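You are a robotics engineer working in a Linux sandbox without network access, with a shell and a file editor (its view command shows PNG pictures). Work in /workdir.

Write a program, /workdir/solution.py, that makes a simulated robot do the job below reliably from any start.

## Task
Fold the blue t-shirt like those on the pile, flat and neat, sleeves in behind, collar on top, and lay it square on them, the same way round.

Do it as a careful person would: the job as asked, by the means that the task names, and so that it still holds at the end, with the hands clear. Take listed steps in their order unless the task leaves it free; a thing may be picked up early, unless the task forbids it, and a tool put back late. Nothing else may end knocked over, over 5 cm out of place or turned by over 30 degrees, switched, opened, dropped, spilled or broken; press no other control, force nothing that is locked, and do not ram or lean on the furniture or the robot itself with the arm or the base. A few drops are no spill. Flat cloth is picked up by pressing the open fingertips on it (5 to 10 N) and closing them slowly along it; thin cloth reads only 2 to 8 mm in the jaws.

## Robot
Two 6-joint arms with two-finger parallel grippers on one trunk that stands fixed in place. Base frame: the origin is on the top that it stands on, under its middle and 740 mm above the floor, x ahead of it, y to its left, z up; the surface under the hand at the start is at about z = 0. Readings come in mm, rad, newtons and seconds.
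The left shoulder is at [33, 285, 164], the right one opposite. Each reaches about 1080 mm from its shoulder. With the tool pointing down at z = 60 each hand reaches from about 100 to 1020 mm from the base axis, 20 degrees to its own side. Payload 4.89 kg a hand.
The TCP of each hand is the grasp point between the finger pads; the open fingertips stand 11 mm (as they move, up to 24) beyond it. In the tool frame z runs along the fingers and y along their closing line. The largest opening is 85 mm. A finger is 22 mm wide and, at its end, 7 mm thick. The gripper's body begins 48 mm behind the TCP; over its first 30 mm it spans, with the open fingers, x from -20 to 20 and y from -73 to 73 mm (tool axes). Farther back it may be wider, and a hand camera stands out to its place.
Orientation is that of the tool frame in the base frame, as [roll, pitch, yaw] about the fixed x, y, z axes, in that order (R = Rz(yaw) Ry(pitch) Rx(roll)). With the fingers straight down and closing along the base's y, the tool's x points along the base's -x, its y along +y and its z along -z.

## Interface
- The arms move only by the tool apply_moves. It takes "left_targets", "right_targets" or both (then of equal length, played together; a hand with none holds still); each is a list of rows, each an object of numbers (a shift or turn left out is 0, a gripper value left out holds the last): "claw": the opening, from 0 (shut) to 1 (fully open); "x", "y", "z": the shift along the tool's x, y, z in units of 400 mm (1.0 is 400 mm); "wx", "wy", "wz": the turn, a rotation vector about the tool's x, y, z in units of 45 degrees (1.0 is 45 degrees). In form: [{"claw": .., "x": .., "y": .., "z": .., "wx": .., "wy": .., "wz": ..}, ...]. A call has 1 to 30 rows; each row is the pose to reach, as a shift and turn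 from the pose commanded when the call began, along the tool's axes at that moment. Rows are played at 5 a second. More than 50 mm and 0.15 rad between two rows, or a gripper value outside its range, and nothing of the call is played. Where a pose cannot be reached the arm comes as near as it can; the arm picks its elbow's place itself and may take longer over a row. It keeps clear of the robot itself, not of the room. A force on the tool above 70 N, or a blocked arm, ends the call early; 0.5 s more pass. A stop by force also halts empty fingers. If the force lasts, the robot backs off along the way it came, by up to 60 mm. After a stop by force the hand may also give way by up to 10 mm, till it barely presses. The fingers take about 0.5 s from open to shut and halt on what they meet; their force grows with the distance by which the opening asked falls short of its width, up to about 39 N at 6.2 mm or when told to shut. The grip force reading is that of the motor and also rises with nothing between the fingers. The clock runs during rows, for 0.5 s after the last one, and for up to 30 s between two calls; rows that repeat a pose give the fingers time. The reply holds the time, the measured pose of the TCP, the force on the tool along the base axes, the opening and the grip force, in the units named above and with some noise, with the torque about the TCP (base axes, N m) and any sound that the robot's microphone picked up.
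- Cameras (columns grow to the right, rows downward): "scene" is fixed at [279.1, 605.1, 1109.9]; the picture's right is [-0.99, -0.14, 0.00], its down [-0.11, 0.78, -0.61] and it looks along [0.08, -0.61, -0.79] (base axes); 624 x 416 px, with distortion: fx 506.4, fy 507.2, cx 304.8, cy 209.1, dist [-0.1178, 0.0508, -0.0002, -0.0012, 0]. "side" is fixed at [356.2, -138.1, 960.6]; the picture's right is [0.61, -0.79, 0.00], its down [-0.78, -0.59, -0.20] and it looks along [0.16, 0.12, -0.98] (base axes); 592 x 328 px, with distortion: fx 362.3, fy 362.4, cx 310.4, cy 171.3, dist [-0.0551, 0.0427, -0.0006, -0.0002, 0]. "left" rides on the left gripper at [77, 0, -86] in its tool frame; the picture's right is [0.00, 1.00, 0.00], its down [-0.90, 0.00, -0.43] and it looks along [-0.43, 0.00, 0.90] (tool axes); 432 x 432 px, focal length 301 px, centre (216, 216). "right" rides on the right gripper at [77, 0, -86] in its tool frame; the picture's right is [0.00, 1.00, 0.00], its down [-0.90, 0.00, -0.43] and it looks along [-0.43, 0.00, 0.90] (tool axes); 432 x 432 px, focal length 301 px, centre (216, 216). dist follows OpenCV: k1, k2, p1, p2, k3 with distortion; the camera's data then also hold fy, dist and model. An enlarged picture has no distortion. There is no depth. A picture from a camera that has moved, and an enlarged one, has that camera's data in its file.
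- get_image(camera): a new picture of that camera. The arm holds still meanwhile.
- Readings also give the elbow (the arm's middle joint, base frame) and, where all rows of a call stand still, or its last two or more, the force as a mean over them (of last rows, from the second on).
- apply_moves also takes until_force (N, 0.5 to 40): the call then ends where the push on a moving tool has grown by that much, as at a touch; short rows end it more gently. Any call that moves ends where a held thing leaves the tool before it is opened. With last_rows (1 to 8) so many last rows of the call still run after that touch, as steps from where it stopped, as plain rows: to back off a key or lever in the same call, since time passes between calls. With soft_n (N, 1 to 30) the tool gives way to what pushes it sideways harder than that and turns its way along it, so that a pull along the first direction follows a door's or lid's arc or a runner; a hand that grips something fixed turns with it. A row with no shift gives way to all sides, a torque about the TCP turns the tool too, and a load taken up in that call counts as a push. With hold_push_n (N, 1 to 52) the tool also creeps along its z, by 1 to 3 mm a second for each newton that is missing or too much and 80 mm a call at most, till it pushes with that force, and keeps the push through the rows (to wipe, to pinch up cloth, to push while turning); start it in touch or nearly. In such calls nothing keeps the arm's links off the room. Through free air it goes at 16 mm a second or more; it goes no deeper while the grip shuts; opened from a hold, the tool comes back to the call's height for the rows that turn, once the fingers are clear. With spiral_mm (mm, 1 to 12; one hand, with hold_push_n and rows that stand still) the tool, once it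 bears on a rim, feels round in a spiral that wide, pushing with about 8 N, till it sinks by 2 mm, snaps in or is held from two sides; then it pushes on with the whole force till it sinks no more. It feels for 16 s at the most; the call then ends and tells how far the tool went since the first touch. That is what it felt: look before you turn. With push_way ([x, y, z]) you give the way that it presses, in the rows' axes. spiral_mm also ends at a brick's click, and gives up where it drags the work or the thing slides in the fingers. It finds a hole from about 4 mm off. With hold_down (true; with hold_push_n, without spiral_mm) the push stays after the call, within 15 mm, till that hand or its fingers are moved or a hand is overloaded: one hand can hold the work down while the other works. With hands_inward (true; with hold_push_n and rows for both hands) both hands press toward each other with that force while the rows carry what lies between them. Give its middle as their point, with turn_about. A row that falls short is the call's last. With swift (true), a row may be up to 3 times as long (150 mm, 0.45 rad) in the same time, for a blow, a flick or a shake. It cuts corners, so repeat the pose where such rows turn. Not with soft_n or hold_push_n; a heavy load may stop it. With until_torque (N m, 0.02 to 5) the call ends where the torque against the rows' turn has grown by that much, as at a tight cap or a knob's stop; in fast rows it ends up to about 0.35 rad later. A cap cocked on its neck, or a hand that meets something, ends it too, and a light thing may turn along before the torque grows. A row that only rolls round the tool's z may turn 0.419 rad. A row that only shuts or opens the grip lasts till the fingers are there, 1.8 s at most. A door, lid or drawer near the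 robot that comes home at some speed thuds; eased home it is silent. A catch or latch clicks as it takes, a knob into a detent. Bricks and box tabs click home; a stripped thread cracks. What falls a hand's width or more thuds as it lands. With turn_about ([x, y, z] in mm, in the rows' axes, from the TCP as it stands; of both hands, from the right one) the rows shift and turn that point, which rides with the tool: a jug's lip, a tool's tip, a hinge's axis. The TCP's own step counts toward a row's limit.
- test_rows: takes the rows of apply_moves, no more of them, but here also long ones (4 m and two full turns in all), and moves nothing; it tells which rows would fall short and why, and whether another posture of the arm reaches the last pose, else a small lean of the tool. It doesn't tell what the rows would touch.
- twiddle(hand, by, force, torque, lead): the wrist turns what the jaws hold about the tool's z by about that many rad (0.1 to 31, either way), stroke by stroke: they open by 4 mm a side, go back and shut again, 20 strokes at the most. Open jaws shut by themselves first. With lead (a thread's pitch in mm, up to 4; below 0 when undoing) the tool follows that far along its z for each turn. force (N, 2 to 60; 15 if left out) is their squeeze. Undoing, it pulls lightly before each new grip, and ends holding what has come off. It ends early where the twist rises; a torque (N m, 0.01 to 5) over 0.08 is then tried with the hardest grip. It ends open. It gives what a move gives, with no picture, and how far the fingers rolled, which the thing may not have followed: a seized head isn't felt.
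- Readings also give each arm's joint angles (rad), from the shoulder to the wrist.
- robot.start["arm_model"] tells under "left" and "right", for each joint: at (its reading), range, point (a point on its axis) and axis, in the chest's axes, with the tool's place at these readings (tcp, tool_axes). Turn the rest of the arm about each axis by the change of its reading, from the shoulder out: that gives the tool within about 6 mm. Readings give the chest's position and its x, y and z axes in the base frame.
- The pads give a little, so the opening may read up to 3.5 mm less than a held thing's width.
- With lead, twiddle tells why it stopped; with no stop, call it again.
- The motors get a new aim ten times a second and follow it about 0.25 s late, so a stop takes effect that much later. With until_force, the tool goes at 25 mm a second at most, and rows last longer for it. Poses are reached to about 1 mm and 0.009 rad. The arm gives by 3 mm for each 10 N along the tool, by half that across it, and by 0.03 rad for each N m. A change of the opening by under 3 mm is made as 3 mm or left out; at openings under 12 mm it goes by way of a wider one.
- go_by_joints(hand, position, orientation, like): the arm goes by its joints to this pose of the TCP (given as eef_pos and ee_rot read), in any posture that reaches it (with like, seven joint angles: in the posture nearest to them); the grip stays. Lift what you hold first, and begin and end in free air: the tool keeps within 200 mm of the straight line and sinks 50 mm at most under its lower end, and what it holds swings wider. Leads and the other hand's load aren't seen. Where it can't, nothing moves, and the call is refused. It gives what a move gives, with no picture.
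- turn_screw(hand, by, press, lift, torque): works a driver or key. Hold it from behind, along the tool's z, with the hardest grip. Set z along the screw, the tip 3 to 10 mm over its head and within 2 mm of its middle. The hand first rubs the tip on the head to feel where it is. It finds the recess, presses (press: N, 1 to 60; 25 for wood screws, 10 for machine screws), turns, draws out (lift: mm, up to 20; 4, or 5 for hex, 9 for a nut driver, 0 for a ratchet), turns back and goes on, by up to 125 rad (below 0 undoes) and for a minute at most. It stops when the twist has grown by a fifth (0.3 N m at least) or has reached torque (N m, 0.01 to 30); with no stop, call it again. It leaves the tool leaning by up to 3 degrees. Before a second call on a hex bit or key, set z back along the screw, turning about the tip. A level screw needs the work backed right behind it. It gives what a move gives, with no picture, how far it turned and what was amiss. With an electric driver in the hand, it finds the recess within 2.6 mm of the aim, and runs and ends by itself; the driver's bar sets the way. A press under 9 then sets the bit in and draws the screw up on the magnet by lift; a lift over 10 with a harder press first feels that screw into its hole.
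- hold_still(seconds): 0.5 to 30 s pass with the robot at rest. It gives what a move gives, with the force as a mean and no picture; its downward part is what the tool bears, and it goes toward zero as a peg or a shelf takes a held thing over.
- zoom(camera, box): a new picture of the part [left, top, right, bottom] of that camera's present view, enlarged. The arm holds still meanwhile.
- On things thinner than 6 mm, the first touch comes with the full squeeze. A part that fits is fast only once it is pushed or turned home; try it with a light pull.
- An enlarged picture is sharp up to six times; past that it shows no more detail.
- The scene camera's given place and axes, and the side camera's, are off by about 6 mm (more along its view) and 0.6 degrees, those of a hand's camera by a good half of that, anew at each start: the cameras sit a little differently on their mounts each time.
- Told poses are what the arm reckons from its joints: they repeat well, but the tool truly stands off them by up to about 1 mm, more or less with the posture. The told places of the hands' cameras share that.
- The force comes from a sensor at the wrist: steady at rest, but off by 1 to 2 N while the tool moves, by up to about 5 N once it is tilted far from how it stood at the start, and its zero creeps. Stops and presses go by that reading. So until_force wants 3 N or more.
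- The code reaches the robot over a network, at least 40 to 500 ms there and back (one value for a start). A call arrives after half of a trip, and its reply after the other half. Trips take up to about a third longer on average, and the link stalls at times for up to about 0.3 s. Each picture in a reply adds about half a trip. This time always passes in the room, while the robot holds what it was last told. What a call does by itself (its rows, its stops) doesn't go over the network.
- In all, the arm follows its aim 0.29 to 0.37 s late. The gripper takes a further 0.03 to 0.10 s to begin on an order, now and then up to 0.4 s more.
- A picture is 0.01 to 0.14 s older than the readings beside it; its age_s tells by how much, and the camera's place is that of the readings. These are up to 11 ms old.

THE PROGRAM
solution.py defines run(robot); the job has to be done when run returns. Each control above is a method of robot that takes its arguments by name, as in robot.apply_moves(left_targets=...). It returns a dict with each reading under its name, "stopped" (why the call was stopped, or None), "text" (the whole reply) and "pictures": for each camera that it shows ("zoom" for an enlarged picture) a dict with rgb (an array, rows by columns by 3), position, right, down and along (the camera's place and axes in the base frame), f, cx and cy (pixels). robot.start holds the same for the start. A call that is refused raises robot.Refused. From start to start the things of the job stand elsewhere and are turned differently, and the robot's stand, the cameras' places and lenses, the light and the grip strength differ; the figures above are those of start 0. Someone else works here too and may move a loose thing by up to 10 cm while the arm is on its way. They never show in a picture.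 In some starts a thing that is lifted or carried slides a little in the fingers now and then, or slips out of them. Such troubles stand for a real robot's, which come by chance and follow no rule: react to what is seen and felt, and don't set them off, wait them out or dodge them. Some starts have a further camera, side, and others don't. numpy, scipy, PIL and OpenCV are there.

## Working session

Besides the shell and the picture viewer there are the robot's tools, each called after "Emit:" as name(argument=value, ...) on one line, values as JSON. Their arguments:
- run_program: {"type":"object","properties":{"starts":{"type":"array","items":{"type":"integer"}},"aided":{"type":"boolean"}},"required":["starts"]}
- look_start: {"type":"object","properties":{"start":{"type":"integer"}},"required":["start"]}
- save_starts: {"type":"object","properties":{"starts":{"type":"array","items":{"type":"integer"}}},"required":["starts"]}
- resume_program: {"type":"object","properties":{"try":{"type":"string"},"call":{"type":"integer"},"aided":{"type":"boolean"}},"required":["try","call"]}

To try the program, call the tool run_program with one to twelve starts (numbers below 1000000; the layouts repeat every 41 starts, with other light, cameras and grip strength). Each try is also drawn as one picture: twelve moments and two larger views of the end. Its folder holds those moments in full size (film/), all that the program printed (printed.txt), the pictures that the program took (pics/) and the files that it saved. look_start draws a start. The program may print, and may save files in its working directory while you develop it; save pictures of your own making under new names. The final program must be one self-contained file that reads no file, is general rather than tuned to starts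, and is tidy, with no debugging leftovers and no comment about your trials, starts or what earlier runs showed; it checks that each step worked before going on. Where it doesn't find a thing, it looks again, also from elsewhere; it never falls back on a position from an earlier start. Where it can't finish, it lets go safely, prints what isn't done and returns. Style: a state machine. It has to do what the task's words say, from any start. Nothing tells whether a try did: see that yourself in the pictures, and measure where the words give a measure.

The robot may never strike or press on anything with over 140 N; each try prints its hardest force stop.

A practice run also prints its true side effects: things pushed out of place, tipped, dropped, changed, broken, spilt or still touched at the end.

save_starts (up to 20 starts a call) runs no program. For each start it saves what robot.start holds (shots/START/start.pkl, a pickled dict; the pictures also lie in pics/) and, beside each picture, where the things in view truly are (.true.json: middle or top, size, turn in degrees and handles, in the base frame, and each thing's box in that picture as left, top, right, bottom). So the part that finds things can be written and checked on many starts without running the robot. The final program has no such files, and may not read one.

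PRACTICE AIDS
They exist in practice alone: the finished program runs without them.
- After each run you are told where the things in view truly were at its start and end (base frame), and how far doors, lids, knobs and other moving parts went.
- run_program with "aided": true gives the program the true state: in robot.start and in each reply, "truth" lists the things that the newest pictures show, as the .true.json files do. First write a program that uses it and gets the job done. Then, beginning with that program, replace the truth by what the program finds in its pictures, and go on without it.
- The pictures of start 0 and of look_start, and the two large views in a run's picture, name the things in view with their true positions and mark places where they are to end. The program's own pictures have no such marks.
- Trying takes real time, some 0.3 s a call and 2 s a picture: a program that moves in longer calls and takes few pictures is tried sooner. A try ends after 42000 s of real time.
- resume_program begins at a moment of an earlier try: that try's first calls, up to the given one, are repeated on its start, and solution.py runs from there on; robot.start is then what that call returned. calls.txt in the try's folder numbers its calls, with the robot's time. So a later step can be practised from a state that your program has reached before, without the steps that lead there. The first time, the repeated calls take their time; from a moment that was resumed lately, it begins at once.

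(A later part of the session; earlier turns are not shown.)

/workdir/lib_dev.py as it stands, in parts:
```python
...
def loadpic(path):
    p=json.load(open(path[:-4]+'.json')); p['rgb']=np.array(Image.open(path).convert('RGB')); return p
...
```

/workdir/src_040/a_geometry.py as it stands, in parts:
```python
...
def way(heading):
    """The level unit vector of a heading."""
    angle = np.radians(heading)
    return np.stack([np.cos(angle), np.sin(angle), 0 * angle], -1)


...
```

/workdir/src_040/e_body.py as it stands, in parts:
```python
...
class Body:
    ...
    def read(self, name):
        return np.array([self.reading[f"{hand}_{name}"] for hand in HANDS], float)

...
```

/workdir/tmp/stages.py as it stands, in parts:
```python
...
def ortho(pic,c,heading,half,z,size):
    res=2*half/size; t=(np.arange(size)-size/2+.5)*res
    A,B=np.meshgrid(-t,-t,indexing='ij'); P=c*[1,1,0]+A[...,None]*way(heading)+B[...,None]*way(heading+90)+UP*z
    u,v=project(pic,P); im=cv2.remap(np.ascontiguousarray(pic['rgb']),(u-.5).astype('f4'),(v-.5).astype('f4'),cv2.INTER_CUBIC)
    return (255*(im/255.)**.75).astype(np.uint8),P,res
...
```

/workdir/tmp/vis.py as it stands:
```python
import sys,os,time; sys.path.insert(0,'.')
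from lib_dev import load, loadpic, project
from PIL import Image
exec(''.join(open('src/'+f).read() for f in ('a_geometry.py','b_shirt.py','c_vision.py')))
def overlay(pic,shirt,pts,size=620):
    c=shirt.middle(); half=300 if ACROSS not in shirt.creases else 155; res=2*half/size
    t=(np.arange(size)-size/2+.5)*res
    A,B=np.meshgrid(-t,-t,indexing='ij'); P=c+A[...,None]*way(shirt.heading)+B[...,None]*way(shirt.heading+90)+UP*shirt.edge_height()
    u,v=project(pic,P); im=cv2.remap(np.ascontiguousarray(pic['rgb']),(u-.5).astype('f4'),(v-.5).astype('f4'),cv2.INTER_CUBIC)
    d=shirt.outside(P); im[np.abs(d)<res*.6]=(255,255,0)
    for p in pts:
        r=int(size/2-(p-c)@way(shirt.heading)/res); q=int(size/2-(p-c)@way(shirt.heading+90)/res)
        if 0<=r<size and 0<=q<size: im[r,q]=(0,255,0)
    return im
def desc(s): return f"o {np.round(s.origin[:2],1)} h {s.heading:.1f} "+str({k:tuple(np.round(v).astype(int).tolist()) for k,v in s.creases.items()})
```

Emit:
run_program(starts=[417,429,435,442,421,433,420,447,411,424,440,449])

```text
start 417: the program ran to its end; ended at 202 s after 100 calls; force stops 0; side effects: none; picture: runs/041_start417/film.png
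truly, at the start (base frame, mm): blue t-shirt middle [322.0, 30.0, 2.0], its own corners (two of the hem, then the upper outer ends) [[376.0, -250.0, 2.0], [74.0, -111.0, 2.0], [141.0, 240.0, 3.0], [599.0, 28.0, 3.0]], the middle of its top edge [407.0, 214.0, 2.0], 100% lying open
truly, at the end (base frame, mm): blue t-shirt middle [-77.0, -212.0, 74.0], its own corners (two of the hem, then the upper outer ends) [[-10.0, -294.0, 71.0], [-85.0, -318.0, 77.0], [-63.0, -235.0, 67.0], [-113.0, -243.0, 80.0]], the middle of its top edge [-45.0, -316.0, 64.0], 29% lying open; folded blue t-shirt middle [-77.0, -218.0, 52.0], turned -161.0 degrees; folded blue t-shirt middle [-70.0, -218.0, 31.0], turned -160.0 degrees; folded blue t-shirt middle [-77.0, -214.0, 10.0], turned -162.0 degrees
The shirt lies folded on the pile.

start 429: the program ran to its end; ended at 268 s after 97 calls; force stops 0; side effects: none; picture: runs/041_start429/film.png
truly, at the start (base frame, mm): blue t-shirt middle [349.0, -19.0, 2.0], its own corners (two of the hem, then the upper outer ends) [[292.0, -299.0, 2.0], [66.0, -54.0, 2.0], [262.0, 244.0, 3.0], [605.0, -126.0, 3.0]], the middle of its top edge [498.0, 119.0, 2.0], 100% lying open
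truly, at the end (base frame, mm): blue t-shirt middle [-69.0, -205.0, 75.0], its own corners (two of the hem, then the upper outer ends) [[19.0, -278.0, 77.0], [-58.0, -316.0, 77.0], [-68.0, -251.0, 68.0], [-119.0, -237.0, 81.0]], the middle of its top edge [-15.0, -298.0, 69.0], 29% lying open; folded blue t-shirt middle [-64.0, -210.0, 52.0], turned -153.0 degrees; folded blue t-shirt middle [-60.0, -213.0, 31.0], turned -152.0 degrees; folded blue t-shirt middle [-67.0, -209.0, 10.0], turned -155.0 degrees
The shirt lies folded on the pile.

start 435: the program ran to its end; ended at 217 s after 99 calls; force stops 0; side effects: none; picture: runs/041_start435/film.png
truly, at the start (base frame, mm): blue t-shirt middle [301.0, 56.0, 2.0], its own corners (two of the hem, then the upper outer ends) [[335.0, -228.0, 2.0], [43.0, -67.0, 2.0], [135.0, 278.0, 3.0], [577.0, 35.0, 3.0]], the middle of its top edge [398.0, 233.0, 2.0], 100% lying open
truly, at the end (base frame, mm): blue t-shirt middle [-98.0, -199.0, 77.0], its own corners (two of the hem, then the upper outer ends) [[-18.0, -265.0, 73.0], [-70.0, -289.0, 77.0], [-146.0, -226.0, 71.0], [-52.0, -177.0, 70.0]], the middle of its top edge [-48.0, -297.0, 64.0], 27% lying open; folded blue t-shirt middle [-91.0, -213.0, 52.0], turned -151.0 degrees; folded blue t-shirt middle [-88.0, -217.0, 31.0], turned -150.0 degrees; folded blue t-shirt middle [-95.0, -214.0, 10.0], turned -152.0 degrees
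The shirt lies folded on the pile.

start 442: the program ran to its end; ended at 259 s after 107 calls; force stops 0; side effects: none; picture: runs/041_start442/film.png
truly, at the start (base frame, mm): blue t-shirt middle [304.0, 161.0, 2.0], its own corners (two of the hem, then the upper outer ends) [[498.0, -48.0, 2.0], [168.0, -89.0, 2.0], [40.0, 244.0, 3.0], [541.0, 306.0, 3.0]], the middle of its top edge [279.0, 362.0, 2.0], 100% lying open
truly, at the end (base frame, mm): blue t-shirt middle [116.0, -214.0, 75.0], its own corners (two of the hem, then the upper outer ends) [[217.0, -193.0, 77.0], [202.0, -259.0, 75.0], [111.0, -268.0, 71.0], [129.0, -260.0, 86.0]], the middle of its top edge [221.0, -237.0, 64.0], 27% lying open; folded blue t-shirt middle [132.0, -224.0, 52.0], turned -99.0 degrees; folded blue t-shirt middle [138.0, -226.0, 31.0], turned -98.0 degrees; folded blue t-shirt middle [131.0, -232.0, 10.0], turned -101.0 degrees
The shirt lies folded on the pile.

start 421: the program ran to its end; ended at 208 s after 97 calls; force stops 0; side effects: none; picture: runs/041_start421/film.png
truly, at the start (base frame, mm): blue t-shirt middle [310.0, 52.0, 2.0], its own corners (two of the hem, then the upper outer ends) [[595.0, 34.0, 2.0], [384.0, -224.0, 2.0], [62.0, -70.0, 3.0], [382.0, 320.0, 3.0]], the middle of its top edge [154.0, 181.0, 2.0], 100% lying open; folded blue t-shirt middle [562.0, -311.0, 52.0], turned -28.0 degrees; folded blue t-shirt middle [560.0, -303.0, 31.0], turned -27.0 degrees; folded blue t-shirt middle [562.0, -309.0, 10.0], turned -29.0 degrees
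truly, at the end (base frame, mm): blue t-shirt middle [556.0, -322.0, 76.0], its own corners (two of the hem, then the upper outer ends) [[567.0, -218.0, 78.0], [631.0, -258.0, 76.0], [593.0, -344.0, 74.0], [608.0, -318.0, 84.0]], the middle of its top edge [617.0, -229.0, 64.0], 28% lying open; folded blue t-shirt middle [562.0, -311.0, 52.0], turned -28.0 degrees; folded blue t-shirt middle [560.0, -303.0, 31.0], turned -27.0 degrees; folded blue t-shirt middle [562.0, -309.0, 10.0], turned -29.0 degrees
The shirt lies folded on the pile.

start 433: the program ran to its end; ended at 200 s after 97 calls; force stops 0; side effects: none; picture: runs/041_start433/film.png
truly, at the start (base frame, mm): blue t-shirt middle [332.0, 5.0, 2.0], its own corners (two of the hem, then the upper outer ends) [[617.0, -10.0, 2.0], [409.0, -270.0, 2.0], [85.0, -121.0, 3.0], [401.0, 273.0, 3.0]], the middle of its top edge [174.0, 131.0, 2.0], 100% lying open; folded blue t-shirt middle [442.0, -472.0, 52.0], turned -22.0 degrees; folded blue t-shirt middle [442.0, -469.0, 31.0], turned -21.0 degrees; folded blue t-shirt middle [445.0, -474.0, 10.0], turned -23.0 degrees
truly, at the end (base frame, mm): blue t-shirt middle [439.0, -486.0, 76.0], its own corners (two of the hem, then the upper outer ends) [[434.0, -385.0, 78.0], [511.0, -423.0, 75.0], [496.0, -515.0, 72.0], [492.0, -474.0, 83.0]], the middle of its top edge [483.0, -387.0, 65.0], 29% lying open; folded blue t-shirt middle [442.0, -472.0, 52.0], turned -22.0 degrees; folded blue t-shirt middle [442.0, -469.0, 31.0], turned -21.0 degrees; folded blue t-shirt middle [445.0, -474.0, 10.0], turned -23.0 degrees
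The shirt lies folded on the pile.

start 420: the program ran to its end; ended at 208 s after 102 calls; force stops 0; side effects: none; picture: runs/041_start420/film.png
truly, at the start (base frame, mm): blue t-shirt middle [435.0, 3.0, 2.0], its own corners (two of the hem, then the upper outer ends) [[587.0, -238.0, 2.0], [255.0, -218.0, 2.0], [191.0, 133.0, 3.0], [694.0, 102.0, 3.0]], the middle of its top edge [448.0, 205.0, 2.0], 100% lying open; folded blue t-shirt middle [303.0, -422.0, 52.0], turned -85.0 degrees; folded blue t-shirt middle [310.0, -412.0, 31.0], turned -84.0 degrees; folded blue t-shirt middle [306.0, -420.0, 10.0], turned -86.0 degrees
truly, at the end (base frame, mm): blue t-shirt middle [296.0, -416.0, 75.0], its own corners (two of the hem, then the upper outer ends) [[390.0, -373.0, 77.0], [389.0, -429.0, 74.0], [308.0, -471.0, 72.0], [327.0, -455.0, 82.0]], the middle of its top edge [406.0, -406.0, 67.0], 27% lying open; folded blue t-shirt middle [303.0, -422.0, 52.0], turned -85.0 degrees; folded blue t-shirt middle [310.0, -412.0, 31.0], turned -84.0 degrees; folded blue t-shirt middle [306.0, -420.0, 10.0], turned -86.0 degrees
The shirt lies folded on the pile.

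start 447: the program ran to its end; ended at 213 s after 102 calls; force stops 0; side effects: none; picture: runs/041_start447/film.png
truly, at the start (base frame, mm): blue t-shirt middle [414.0, 56.0, 2.0], its own corners (two of the hem, then the upper outer ends) [[556.0, -191.0, 2.0], [225.0, -158.0, 2.0], [174.0, 195.0, 3.0], [676.0, 145.0, 3.0]], the middle of its top edge [434.0, 258.0, 2.0], 100% lying open; folded blue t-shirt middle [296.0, -426.0, 52.0], turned -88.0 degrees; folded blue t-shirt middle [304.0, -419.0, 31.0], turned -87.0 degrees; folded blue t-shirt middle [297.0, -427.0, 10.0], turned -90.0 degrees
truly, at the end (base frame, mm): blue t-shirt middle [281.0, -427.0, 74.0], its own corners (two of the hem, then the upper outer ends) [[381.0, -383.0, 75.0], [371.0, -456.0, 71.0], [310.0, -437.0, 68.0], [307.0, -476.0, 75.0]], the middle of its top edge [392.0, -420.0, 64.0], 29% lying open; folded blue t-shirt middle [296.0, -426.0, 52.0], turned -88.0 degrees; folded blue t-shirt middle [304.0, -419.0, 31.0], turned -87.0 degrees; folded blue t-shirt middle [297.0, -427.0, 10.0], turned -90.0 degrees
The shirt lies folded on the pile.

start 411: the program ran to its end; ended at 200 s after 98 calls; force stops 0; side effects: none; picture: runs/041_start411/film.png
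truly, at the start (base frame, mm): blue t-shirt middle [395.0, 40.0, 2.0], its own corners (two of the hem, then the upper outer ends) [[601.0, -157.0, 2.0], [274.0, -218.0, 2.0], [126.0, 106.0, 3.0], [622.0, 200.0, 3.0]], the middle of its top edge [357.0, 239.0, 2.0], 100% lying open; folded blue t-shirt middle [410.0, -403.0, 52.0], turned -118.0 degrees; folded blue t-shirt middle [415.0, -397.0, 31.0], turned -117.0 degrees; folded blue t-shirt middle [407.0, -400.0, 10.0], turned -120.0 degrees
truly, at the end (base frame, mm): blue t-shirt middle [400.0, -400.0, 76.0], its own corners (two of the hem, then the upper outer ends) [[510.0, -418.0, 79.0], [478.0, -462.0, 78.0], [377.0, -458.0, 71.0], [390.0, -440.0, 88.0]], the middle of its top edge [490.0, -447.0, 72.0], 27% lying open; folded blue t-shirt middle [410.0, -403.0, 52.0], turned -118.0 degrees; folded blue t-shirt middle [415.0, -397.0, 31.0], turned -117.0 degrees; folded blue t-shirt middle [407.0, -400.0, 10.0], turned -120.0 degrees
The shirt lies folded on the pile.

start 424: the program ran to its end; ended at 180 s after 97 calls; force stops 0; side effects: none; picture: runs/041_start424/film.png
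truly, at the start (base frame, mm): blue t-shirt middle [392.0, 46.0, 2.0], its own corners (two of the hem, then the upper outer ends) [[520.0, -209.0, 2.0], [191.0, -156.0, 2.0], [161.0, 199.0, 3.0], [659.0, 119.0, 3.0]], the middle of its top edge [424.0, 246.0, 2.0], 100% lying open; folded blue t-shirt middle [357.0, -447.0, 52.0], turned -107.0 degrees; folded blue t-shirt middle [362.0, -447.0, 31.0], turned -106.0 degrees; folded blue t-shirt middle [355.0, -449.0, 10.0], turned -109.0 degrees
truly, at the end (base frame, mm): blue t-shirt middle [350.0, -445.0, 75.0], its own corners (two of the hem, then the upper outer ends) [[459.0, -432.0, 77.0], [431.0, -499.0, 78.0], [356.0, -476.0, 68.0], [344.0, -497.0, 79.0]], the middle of its top edge [449.0, -473.0, 70.0], 28% lying open; folded blue t-shirt middle [357.0, -447.0, 52.0], turned -107.0 degrees; folded blue t-shirt middle [362.0, -447.0, 31.0], turned -106.0 degrees; folded blue t-shirt middle [355.0, -449.0, 10.0], turned -109.0 degrees
The shirt lies folded on the pile.

start 440: the program ran to its end; ended at 225 s after 100 calls; force stops 0; side effects: none; picture: runs/041_start440/film.png
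truly, at the start (base frame, mm): blue t-shirt middle [383.0, 33.0, 2.0], its own corners (two of the hem, then the upper outer ends) [[536.0, -208.0, 2.0], [203.0, -188.0, 2.0], [138.0, 163.0, 3.0], [642.0, 133.0, 3.0]], the middle of its top edge [395.0, 235.0, 2.0], 100% lying open; folded blue t-shirt middle [374.0, -409.0, 52.0], turned -71.0 degrees; folded blue t-shirt middle [378.0, -403.0, 31.0], turned -70.0 degrees; folded blue t-shirt middle [375.0, -409.0, 10.0], turned -73.0 degrees
truly, at the end (base frame, mm): blue t-shirt middle [358.0, -412.0, 75.0], its own corners (two of the hem, then the upper outer ends) [[442.0, -350.0, 74.0], [458.0, -415.0, 78.0], [367.0, -455.0, 73.0], [396.0, -446.0, 86.0]], the middle of its top edge [462.0, -378.0, 64.0], 28% lying open; folded blue t-shirt middle [374.0, -409.0, 52.0], turned -71.0 degrees; folded blue t-shirt middle [378.0, -403.0, 31.0], turned -70.0 degrees; folded blue t-shirt middle [375.0, -409.0, 10.0], turned -73.0 degrees
The shirt lies folded on the pile.

start 449: the program ran to its end; ended at 207 s after 101 calls; force stops 0; side effects: none; picture: runs/041_start449/film.png
truly, at the start (base frame, mm): blue t-shirt middle [434.0, 73.0, 2.0], its own corners (two of the hem, then the upper outer ends) [[626.0, -139.0, 2.0], [295.0, -176.0, 2.0], [171.0, 159.0, 3.0], [672.0, 215.0, 3.0]], the middle of its top edge [412.0, 275.0, 2.0], 100% lying open; folded blue t-shirt middle [311.0, -363.0, 52.0], turned -122.0 degrees; folded blue t-shirt middle [315.0, -358.0, 31.0], turned -121.0 degrees; folded blue t-shirt middle [307.0, -361.0, 10.0], turned -124.0 degrees
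truly, at the end (base frame, mm): blue t-shirt middle [298.0, -357.0, 75.0], its own corners (two of the hem, then the upper outer ends) [[406.0, -378.0, 77.0], [357.0, -433.0, 75.0], [279.0, -384.0, 68.0], [295.0, -408.0, 80.0]], the middle of its top edge [397.0, -405.0, 68.0], 28% lying open; folded blue t-shirt middle [311.0, -363.0, 52.0], turned -122.0 degrees; folded blue t-shirt middle [315.0, -358.0, 31.0], turned -121.0 degrees; folded blue t-shirt middle [307.0, -361.0, 10.0], turned -124.0 degrees
The shirt lies folded on the pile.
```

```bash
cd /workdir && ls runs/041_start417 runs/041_start417/film && ls runs/041_start417/pics | tail -12 && cat tools_montage.py && cat tmp/lasts.py && cat tmp/ends.py
```

```text
runs/041_start417:
calls.txt
film
film.png
pics
printed.txt
solution.py

runs/041_start417/film:
00_0s.png
01_12s.png
02_27s.png
03_44s.png
04_60s.png
05_71s.png
06_97s.png
07_120s.png
08_137s.png
09_167s.png
10_187s.png
11_202s.png
079_right.json
079_right.png
094_right.json
094_right.png
097_right.json
097_right.png
102_left.json
102_left.png
103_right.json
103_right.png
121_right.json
121_right.png
import sys, numpy as np
from PIL import Image, ImageDraw
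def montage(files, out, cols=4, w=480, labels=None):
    ims=[]
    for i,f in enumerate(files):
        im = f if isinstance(f, Image.Image) else (Image.fromarray(f) if isinstance(f,np.ndarray) else Image.open(f))
        im=im.convert('RGB'); im=im.resize((w,int(im.height*w/im.width)), Image.LANCZOS)
        d=ImageDraw.Draw(im); d.text((3,3), str(labels[i]) if labels else (f if isinstance(f,str) else str(i)), fill=(255,255,0))
        ims.append(im)
    h=max(i.height for i in ims); rows=(len(ims)+cols-1)//cols
    M=Image.new('RGB',(cols*w,rows*h))
    for i,im in enumerate(ims): M.paste(im,((i%cols)*w,(i//cols)*h))
    M.save(out)
if __name__=='__main__':
    montage(sys.argv[4:], sys.argv[1], int(sys.argv[2]), int(sys.argv[3]))
import sys
A=sys.argv[1:]
__name__='x'
exec(open('tmp/stages.py').read())
tiles=[];S=400
for run in sorted(r for a in A for r in glob.glob('runs/'+a)):
    l=[l for l in open(run+'/dev.log') if l.startswith('   pile o')][-1]; m=re.search(r'box \[(.*?)\] (\S+)',l)
    c,h=np.append(np.array(m[1].split(),float),0),float(m[2])
    im,P,res=ortho(loadpic(sorted(glob.glob(run+'/pics/*.png'))[-1]),c,h,140,78,S)
    g=im.astype('f4'); im=np.clip(g+1.2*(g-cv2.GaussianBlur(g,(0,0),6)),0,255).astype('u1')
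    u,v=(P-c)@way(h),(P-c)@way(h+90); d=np.maximum(np.abs(u)-114.5,np.abs(v)-94.5)
    im[(np.abs(d)<res*.5)&((np.indices((S,S)).sum(0)//4)%2==0)]=(255,255,0)
    cv2.putText(im,run[5:],(4,14),0,.45,(255,255,255),1); tiles.append(im)
while len(tiles)%4: tiles.append(np.zeros_like(tiles[0]))
Image.fromarray(np.vstack([np.hstack(tiles[i:i+4]) for i in range(0,len(tiles),4)])).save('tmp/m1.png')
import sys,glob,re,numpy as np
for run in sorted(r for a in sys.argv[1:] for r in glob.glob('runs/'+a)):
    import os; t=open(run+('/dev.log' if os.path.exists(run+'/dev.log') else '/printed.txt')).read()
    if '== verify' not in t: continue
    T=[l.split('TRUTH ')[1] for l in t.split('== verify')[-1].splitlines() if 'TRUTH' in l]
    if len(T)<2: continue
    s=eval(T[0]); c=np.array(eval(T[1].rsplit(' ',1)[0])); h=np.radians(float(T[1].rsplit(' ',1)[1])+90)
    R=np.array([[np.cos(h),np.sin(h)],[-np.sin(h),np.cos(h)]])
    P=(np.array(s['corners'])[:,:2]-c[:2])@R.T; P=P[np.lexsort((P[:,1],P[:,0]>0))]
    n=(np.array(s['neck'])[:2]-c[:2])@R.T
    d=re.findall(r'depth (\S+)',t)
    print(run[5:].ljust(14),'neck',n.round().astype(int),'top',s['top_z'],'corners',P.round().astype(int).tolist(),'len',round(n[0]-P[:2,0].mean()),d)
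```

View /workdir/runs/041_start435/film.png

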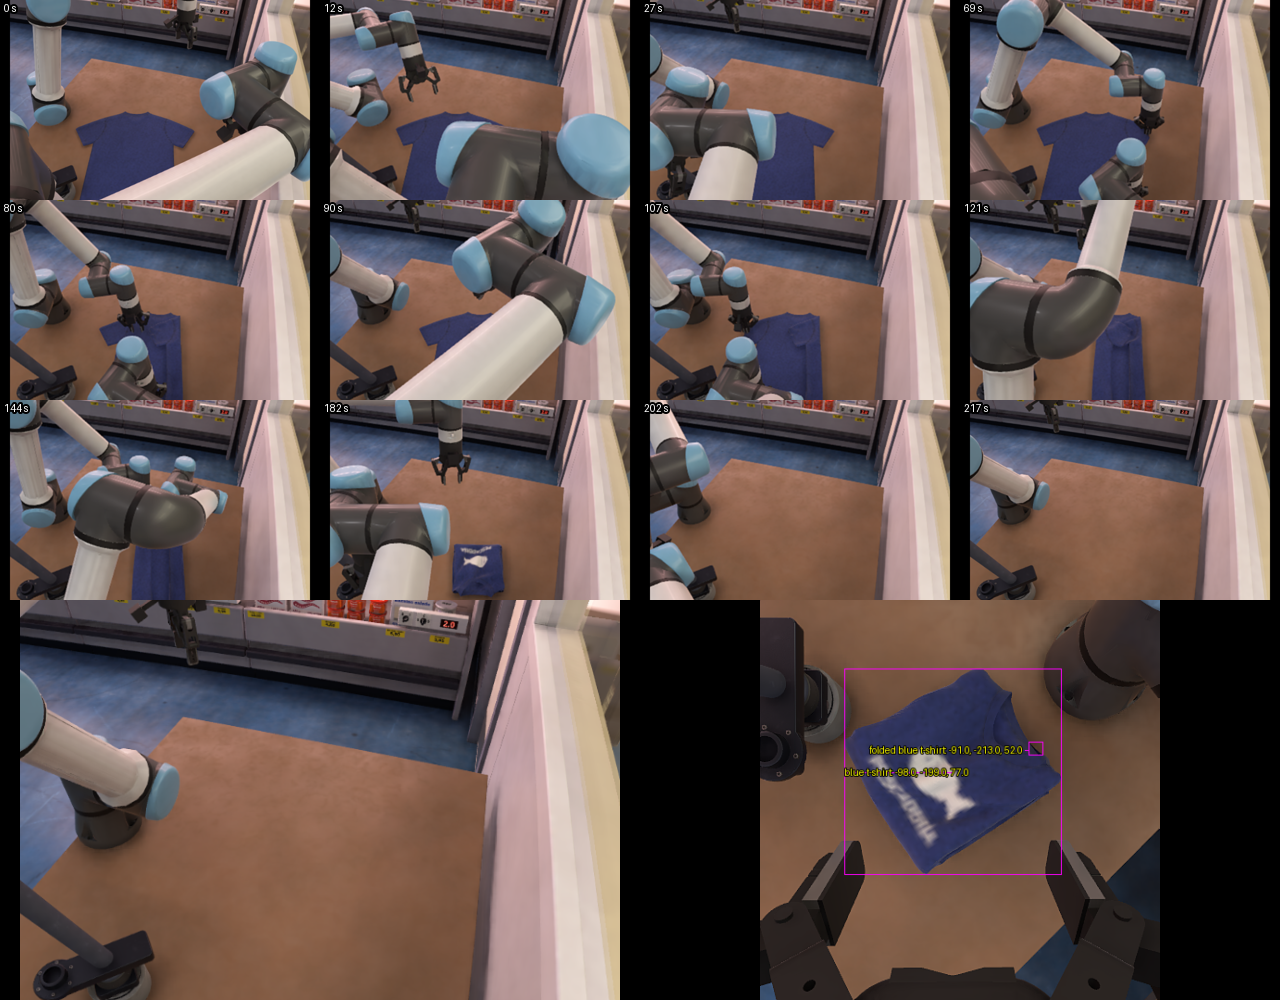

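```bash
cd /workdir && export OMP_NUM_THREADS=1 && cat > tmp/lasts2.py <<'EOF'
import sys
A=sys.argv[1:]
__name__='x'
exec(open('tmp/stages.py').read())
piles=eval(open('tmp/piles.txt').read())
tiles=[];S=400
for run in sorted(r for a in A for r in glob.glob('runs/'+a)):
    x,y,t=piles[int(run.split('start')[1])]
    c,h=np.array([x,y,0.]),t+90.
    im,P,res=ortho(loadpic(sorted(glob.glob(run+'/pics/*.png'))[-1]),c,h,150,76,S)
    g=im.astype('f4'); im=np.clip(1.25*(g+1.2*(g-cv2.GaussianBlur(g,(0,0),6))),0,255).astype('u1')
    u,v=(P-c)@way(h),(P-c)@way(h+90); d=np.maximum(np.abs(u)-114.5,np.abs(v)-94.5)
    dash=((np.indices((S,S)).sum(0)//4)%2==0)
    im[(np.abs(d)<res*.5)&dash]=(255,255,0)
    im[(np.abs(d-25)<res*.5)&dash]=(255,0,0)
    cv2.putText(im,run[5:],(4,14),0,.45,(255,255,255),1); tiles.append(im)
while len(tiles)%4: tiles.append(np.zeros_like(tiles[0]))
Image.fromarray(np.vstack([np.hstack(tiles[i:i+4]) for i in range(0,len(tiles),4)])).save('tmp/m1.png')
EOF
cat > tmp/piles.txt <<'EOF'
{417:(-77,-218,-161),429:(-64,-210,-153),435:(-91,-213,-151),442:(132,-224,-99),421:(562,-311,-28),433:(442,-472,-22),420:(303,-422,-85),447:(296,-426,-88),411:(410,-403,-118),424:(357,-447,-107),440:(374,-409,-71),449:(311,-363,-122),
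}
EOF
python3 tmp/lasts2.py '041*'
```

```text
(no output)
```

View /workdir/tmp/m1.png

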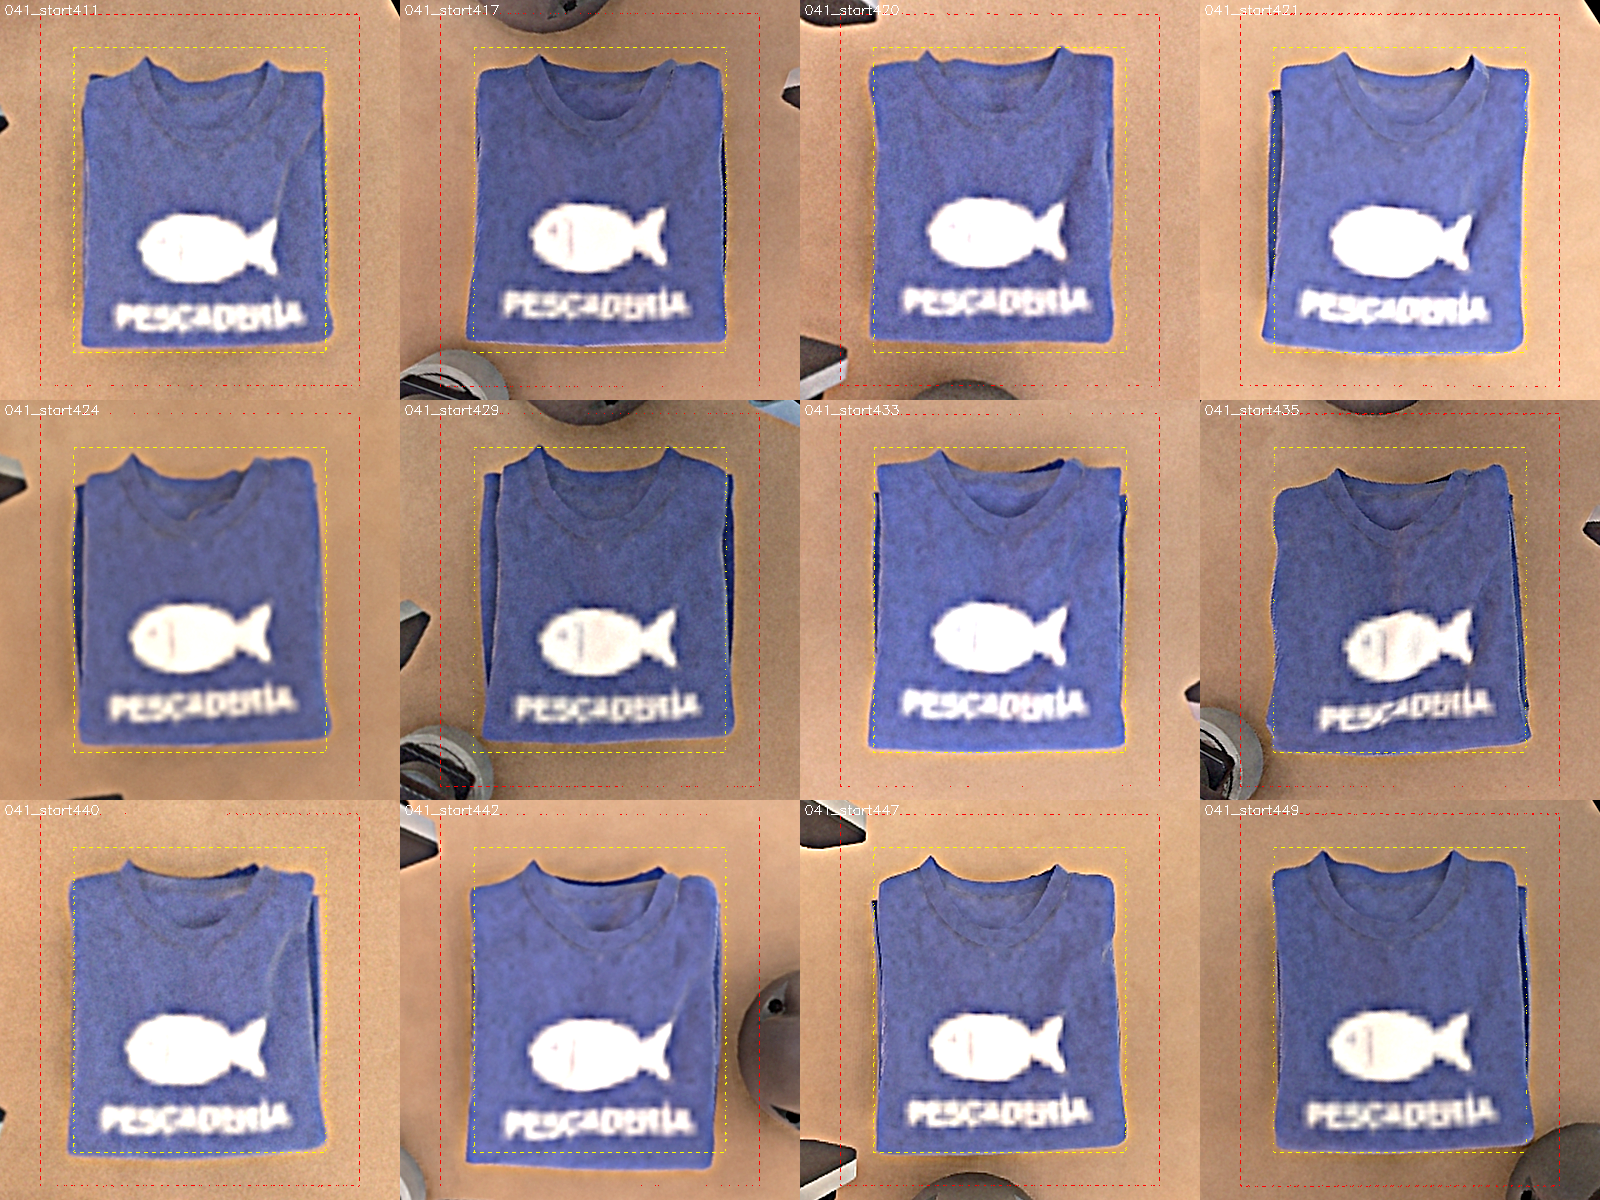

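Emit:
run_program(starts=[451,454,456,460,464,466,469,472,478,479,485,517])

```text
start 451: the program ran to its end; ended at 221 s after 102 calls; force stops 0; side effects: none; picture: runs/042_start451/film.png
truly, at the start (base frame, mm): blue t-shirt middle [446.0, 24.0, 2.0], its own corners (two of the hem, then the upper outer ends) [[603.0, -214.0, 2.0], [270.0, -200.0, 2.0], [199.0, 149.0, 3.0], [703.0, 128.0, 3.0]], the middle of its top edge [455.0, 227.0, 2.0], 100% lying open; folded blue t-shirt middle [324.0, -409.0, 52.0], turned -92.0 degrees; folded blue t-shirt middle [330.0, -404.0, 31.0], turned -90.0 degrees; folded blue t-shirt middle [324.0, -412.0, 10.0], turned -93.0 degrees
truly, at the end (base frame, mm): blue t-shirt middle [311.0, -408.0, 74.0], its own corners (two of the hem, then the upper outer ends) [[406.0, -370.0, 77.0], [397.0, -430.0, 73.0], [348.0, -396.0, 67.0], [329.0, -457.0, 75.0]], the middle of its top edge [421.0, -398.0, 64.0], 29% lying open; folded blue t-shirt middle [324.0, -409.0, 52.0], turned -92.0 degrees; folded blue t-shirt middle [330.0, -404.0, 31.0], turned -90.0 degrees; folded blue t-shirt middle [324.0, -412.0, 10.0], turned -93.0 degrees
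The shirt lies folded on the pile.

start 454: the program ran to its end; ended at 184 s after 98 calls; force stops 0; side effects: none; picture: runs/042_start454/film.png
truly, at the start (base frame, mm): blue t-shirt middle [374.0, 54.0, 2.0], its own corners (two of the hem, then the upper outer ends) [[584.0, -139.0, 2.0], [258.0, -207.0, 2.0], [103.0, 115.0, 3.0], [598.0, 218.0, 3.0]], the middle of its top edge [333.0, 252.0, 2.0], 100% lying open; folded blue t-shirt middle [400.0, -419.0, 52.0], turned -120.0 degrees; folded blue t-shirt middle [405.0, -414.0, 31.0], turned -119.0 degrees; folded blue t-shirt middle [397.0, -417.0, 10.0], turned -122.0 degrees
truly, at the end (base frame, mm): blue t-shirt middle [391.0, -417.0, 75.0], its own corners (two of the hem, then the upper outer ends) [[498.0, -431.0, 78.0], [455.0, -501.0, 74.0], [351.0, -471.0, 71.0], [388.0, -469.0, 82.0]], the middle of its top edge [483.0, -472.0, 68.0], 28% lying open; folded blue t-shirt middle [400.0, -419.0, 52.0], turned -120.0 degrees; folded blue t-shirt middle [405.0, -414.0, 31.0], turned -119.0 degrees; folded blue t-shirt middle [397.0, -417.0, 10.0], turned -122.0 degrees
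The shirt lies folded on the pile.

start 456: the program ran to its end; ended at 200 s after 99 calls; force stops 0; side effects: none; picture: runs/042_start456/film.png
truly, at the start (base frame, mm): blue t-shirt middle [412.0, 0.0, 2.0], its own corners (two of the hem, then the upper outer ends) [[584.0, -227.0, 2.0], [251.0, -236.0, 2.0], [157.0, 108.0, 3.0], [661.0, 122.0, 3.0]], the middle of its top edge [407.0, 203.0, 2.0], 100% lying open; folded blue t-shirt middle [344.0, -485.0, 52.0], turned -77.0 degrees; folded blue t-shirt middle [349.0, -475.0, 31.0], turned -75.0 degrees; folded blue t-shirt middle [346.0, -481.0, 10.0], turned -78.0 degrees
truly, at the end (base frame, mm): blue t-shirt middle [333.0, -484.0, 75.0], its own corners (two of the hem, then the upper outer ends) [[418.0, -429.0, 79.0], [431.0, -499.0, 79.0], [368.0, -478.0, 67.0], [372.0, -521.0, 84.0]], the middle of its top edge [440.0, -457.0, 66.0], 28% lying open; folded blue t-shirt middle [344.0, -485.0, 52.0], turned -77.0 degrees; folded blue t-shirt middle [349.0, -475.0, 31.0], turned -75.0 degrees; folded blue t-shirt middle [346.0, -481.0, 10.0], turned -78.0 degrees
The shirt lies folded on the pile.

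start 460: the program ran to its end; ended at 219 s after 100 calls; force stops 0; side effects: none; picture: runs/042_start460/film.png
truly, at the start (base frame, mm): blue t-shirt middle [421.0, 31.0, 2.0], its own corners (two of the hem, then the upper outer ends) [[593.0, -197.0, 2.0], [260.0, -204.0, 2.0], [166.0, 140.0, 3.0], [671.0, 152.0, 3.0]], the middle of its top edge [416.0, 234.0, 2.0], 100% lying open; folded blue t-shirt middle [379.0, -385.0, 52.0], turned -108.0 degrees; folded blue t-shirt middle [384.0, -384.0, 31.0], turned -107.0 degrees; folded blue t-shirt middle [377.0, -386.0, 10.0], turned -109.0 degrees
truly, at the end (base frame, mm): blue t-shirt middle [366.0, -380.0, 75.0], its own corners (two of the hem, then the upper outer ends) [[477.0, -379.0, 74.0], [450.0, -440.0, 72.0], [335.0, -433.0, 71.0], [374.0, -424.0, 84.0]], the middle of its top edge [472.0, -407.0, 66.0], 28% lying open; folded blue t-shirt middle [379.0, -385.0, 52.0], turned -108.0 degrees; folded blue t-shirt middle [384.0, -384.0, 31.0], turned -107.0 degrees; folded blue t-shirt middle [377.0, -386.0, 10.0], turned -109.0 degrees
The shirt lies folded on the pile.

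start 464: the program ran to its end; ended at 193 s after 100 calls; force stops 0; side effects: none; picture: runs/042_start464/film.png
truly, at the start (base frame, mm): blue t-shirt middle [378.0, 52.0, 2.0], its own corners (two of the hem, then the upper outer ends) [[573.0, -156.0, 2.0], [243.0, -199.0, 2.0], [113.0, 133.0, 3.0], [613.0, 199.0, 3.0]], the middle of its top edge [352.0, 253.0, 2.0], 100% lying open; folded blue t-shirt middle [332.0, -403.0, 52.0], turned -78.0 degrees; folded blue t-shirt middle [338.0, -393.0, 31.0], turned -77.0 degrees; folded blue t-shirt middle [334.0, -399.0, 10.0], turned -80.0 degrees
truly, at the end (base frame, mm): blue t-shirt middle [317.0, -403.0, 74.0], its own corners (two of the hem, then the upper outer ends) [[404.0, -350.0, 79.0], [404.0, -417.0, 73.0], [342.0, -357.0, 78.0], [345.0, -444.0, 84.0]], the middle of its top edge [429.0, -382.0, 64.0], 28% lying open; folded blue t-shirt middle [332.0, -403.0, 52.0], turned -78.0 degrees; folded blue t-shirt middle [338.0, -393.0, 31.0], turned -77.0 degrees; folded blue t-shirt middle [334.0, -399.0, 10.0], turned -80.0 degrees
The shirt lies folded on the pile.

start 466: the program ran to its end; ended at 202 s after 95 calls; force stops 0; side effects: none; picture: runs/042_start466/film.png
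truly, at the start (base frame, mm): blue t-shirt middle [307.0, 18.0, 2.0], its own corners (two of the hem, then the upper outer ends) [[591.0, -17.0, 2.0], [365.0, -262.0, 2.0], [52.0, -90.0, 3.0], [394.0, 281.0, 3.0]], the middle of its top edge [158.0, 155.0, 2.0], 100% lying open; folded blue t-shirt middle [424.0, -415.0, 52.0], turned -71.0 degrees; folded blue t-shirt middle [424.0, -408.0, 31.0], turned -69.0 degrees; folded blue t-shirt middle [420.0, -415.0, 10.0], turned -72.0 degrees
truly, at the end (base frame, mm): blue t-shirt middle [412.0, -421.0, 74.0], its own corners (two of the hem, then the upper outer ends) [[480.0, -350.0, 75.0], [513.0, -430.0, 72.0], [436.0, -479.0, 72.0], [457.0, -457.0, 80.0]], the middle of its top edge [517.0, -381.0, 64.0], 30% lying open; folded blue t-shirt middle [424.0, -415.0, 52.0], turned -71.0 degrees; folded blue t-shirt middle [424.0, -408.0, 31.0], turned -69.0 degrees; folded blue t-shirt middle [420.0, -415.0, 10.0], turned -72.0 degrees
The shirt lies folded on the pile.

start 469: the program ran to its end; ended at 186 s after 100 calls; force stops 0; side effects: none; picture: runs/042_start469/film.png
truly, at the start (base frame, mm): blue t-shirt middle [388.0, -28.0, 2.0], its own corners (two of the hem, then the upper outer ends) [[539.0, -270.0, 2.0], [207.0, -248.0, 2.0], [144.0, 104.0, 3.0], [648.0, 69.0, 3.0]], the middle of its top edge [402.0, 174.0, 2.0], 100% lying open; folded blue t-shirt middle [352.0, -437.0, 52.0], turned -116.0 degrees; folded blue t-shirt middle [357.0, -431.0, 31.0], turned -115.0 degrees; folded blue t-shirt middle [349.0, -434.0, 10.0], turned -118.0 degrees
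truly, at the end (base frame, mm): blue t-shirt middle [345.0, -430.0, 75.0], its own corners (two of the hem, then the upper outer ends) [[451.0, -443.0, 78.0], [409.0, -505.0, 78.0], [357.0, -437.0, 68.0], [337.0, -481.0, 79.0]], the middle of its top edge [441.0, -484.0, 64.0], 28% lying open; folded blue t-shirt middle [352.0, -437.0, 52.0], turned -116.0 degrees; folded blue t-shirt middle [357.0, -431.0, 31.0], turned -115.0 degrees; folded blue t-shirt middle [349.0, -434.0, 10.0], turned -118.0 degrees
The shirt lies folded on the pile.

start 472: the program ran to its end; ended at 195 s after 98 calls; force stops 0; side effects: none; picture: runs/042_start472/film.png
truly, at the start (base frame, mm): blue t-shirt middle [352.0, 39.0, 2.0], its own corners (two of the hem, then the upper outer ends) [[558.0, -158.0, 2.0], [230.0, -219.0, 2.0], [83.0, 106.0, 3.0], [579.0, 198.0, 3.0]], the middle of its top edge [315.0, 238.0, 2.0], 100% lying open; folded blue t-shirt middle [401.0, -435.0, 52.0], turned -63.0 degrees; folded blue t-shirt middle [403.0, -433.0, 31.0], turned -62.0 degrees; folded blue t-shirt middle [401.0, -441.0, 10.0], turned -65.0 degrees
truly, at the end (base frame, mm): blue t-shirt middle [389.0, -439.0, 75.0], its own corners (two of the hem, then the upper outer ends) [[459.0, -361.0, 77.0], [488.0, -428.0, 78.0], [422.0, -459.0, 78.0], [425.0, -475.0, 78.0]], the middle of its top edge [489.0, -397.0, 64.0], 28% lying open; folded blue t-shirt middle [401.0, -435.0, 52.0], turned -63.0 degrees; folded blue t-shirt middle [403.0, -433.0, 31.0], turned -62.0 degrees; folded blue t-shirt middle [401.0, -441.0, 10.0], turned -65.0 degrees
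The shirt lies folded on the pile.

start 478: the program ran to its end; ended at 254 s after 102 calls; force stops 0; side effects: none; picture: runs/042_start478/film.png
truly, at the start (base frame, mm): blue t-shirt middle [349.0, -6.0, 2.0], its own corners (two of the hem, then the upper outer ends) [[532.0, -224.0, 2.0], [200.0, -249.0, 2.0], [88.0, 90.0, 3.0], [592.0, 127.0, 3.0]], the middle of its top edge [333.0, 196.0, 2.0], 100% lying open; folded blue t-shirt middle [296.0, -427.0, 52.0], turned -90.0 degrees; folded blue t-shirt middle [304.0, -421.0, 31.0], turned -89.0 degrees; folded blue t-shirt middle [296.0, -429.0, 10.0], turned -91.0 degrees
truly, at the end (base frame, mm): blue t-shirt middle [286.0, -429.0, 74.0], its own corners (two of the hem, then the upper outer ends) [[387.0, -387.0, 71.0], [387.0, -468.0, 73.0], [299.0, -493.0, 71.0], [297.0, -475.0, 81.0]], the middle of its top edge [394.0, -446.0, 67.0], 28% lying open; folded blue t-shirt middle [296.0, -427.0, 52.0], turned -90.0 degrees; folded blue t-shirt middle [304.0, -421.0, 31.0], turned -89.0 degrees; folded blue t-shirt middle [296.0, -429.0, 10.0], turned -91.0 degrees
The shirt lies folded on the pile.

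start 479: the program ran to its end; ended at 243 s after 97 calls; force stops 0; side effects: none; picture: runs/042_start479/film.png
truly, at the start (base frame, mm): blue t-shirt middle [296.0, 70.0, 2.0], its own corners (two of the hem, then the upper outer ends) [[581.0, 82.0, 2.0], [399.0, -196.0, 2.0], [62.0, -78.0, 3.0], [338.0, 344.0, 3.0]], the middle of its top edge [126.0, 181.0, 2.0], 100% lying open; folded blue t-shirt middle [538.0, -312.0, 52.0], turned -21.0 degrees; folded blue t-shirt middle [539.0, -308.0, 31.0], turned -19.0 degrees; folded blue t-shirt middle [542.0, -314.0, 10.0], turned -22.0 degrees
truly, at the end (base frame, mm): blue t-shirt middle [535.0, -324.0, 75.0], its own corners (two of the hem, then the upper outer ends) [[533.0, -214.0, 76.0], [592.0, -246.0, 76.0], [595.0, -357.0, 72.0], [584.0, -311.0, 87.0]], the middle of its top edge [575.0, -223.0, 65.0], 29% lying open; folded blue t-shirt middle [538.0, -312.0, 52.0], turned -21.0 degrees; folded blue t-shirt middle [539.0, -308.0, 31.0], turned -19.0 degrees; folded blue t-shirt middle [542.0, -314.0, 10.0], turned -22.0 degrees
The shirt lies folded on the pile.

start 485: the program ran to its end; ended at 185 s after 97 calls; force stops 0; side effects: none; picture: runs/042_start485/film.png
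truly, at the start (base frame, mm): blue t-shirt middle [465.0, 8.0, 2.0], its own corners (two of the hem, then the upper outer ends) [[689.0, -170.0, 2.0], [368.0, -260.0, 2.0], [191.0, 50.0, 3.0], [677.0, 187.0, 3.0]], the middle of its top edge [410.0, 203.0, 2.0], 100% lying open; folded blue t-shirt middle [351.0, -429.0, 52.0], turned -77.0 degrees; folded blue t-shirt middle [357.0, -420.0, 31.0], turned -76.0 degrees; folded blue t-shirt middle [353.0, -425.0, 10.0], turned -78.0 degrees
truly, at the end (base frame, mm): blue t-shirt middle [343.0, -431.0, 74.0], its own corners (two of the hem, then the upper outer ends) [[434.0, -378.0, 78.0], [437.0, -434.0, 72.0], [374.0, -430.0, 68.0], [378.0, -467.0, 77.0]], the middle of its top edge [442.0, -395.0, 67.0], 28% lying open; folded blue t-shirt middle [351.0, -429.0, 52.0], turned -77.0 degrees; folded blue t-shirt middle [357.0, -420.0, 31.0], turned -76.0 degrees; folded blue t-shirt middle [353.0, -425.0, 10.0], turned -78.0 degrees
The shirt lies folded on the pile.

start 517: the program ran to its end; ended at 222 s after 100 calls; force stops 0; side effects: none; picture: runs/042_start517/film.png
truly, at the start (base frame, mm): blue t-shirt middle [301.0, 56.0, 2.0], its own corners (two of the hem, then the upper outer ends) [[335.0, -228.0, 2.0], [43.0, -67.0, 2.0], [135.0, 278.0, 3.0], [577.0, 35.0, 3.0]], the middle of its top edge [398.0, 233.0, 2.0], 100% lying open
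truly, at the end (base frame, mm): blue t-shirt middle [-92.0, -203.0, 74.0], its own corners (two of the hem, then the upper outer ends) [[-15.0, -267.0, 70.0], [-90.0, -306.0, 72.0], [-135.0, -234.0, 72.0], [-119.0, -236.0, 80.0]], the middle of its top edge [-42.0, -305.0, 64.0], 29% lying open; folded blue t-shirt middle [-91.0, -213.0, 52.0], turned -151.0 degrees; folded blue t-shirt middle [-88.0, -217.0, 31.0], turned -150.0 degrees; folded blue t-shirt middle [-95.0, -214.0, 10.0], turned -152.0 degrees
Not done: the shirt does not lie neat and square on the pile.
```

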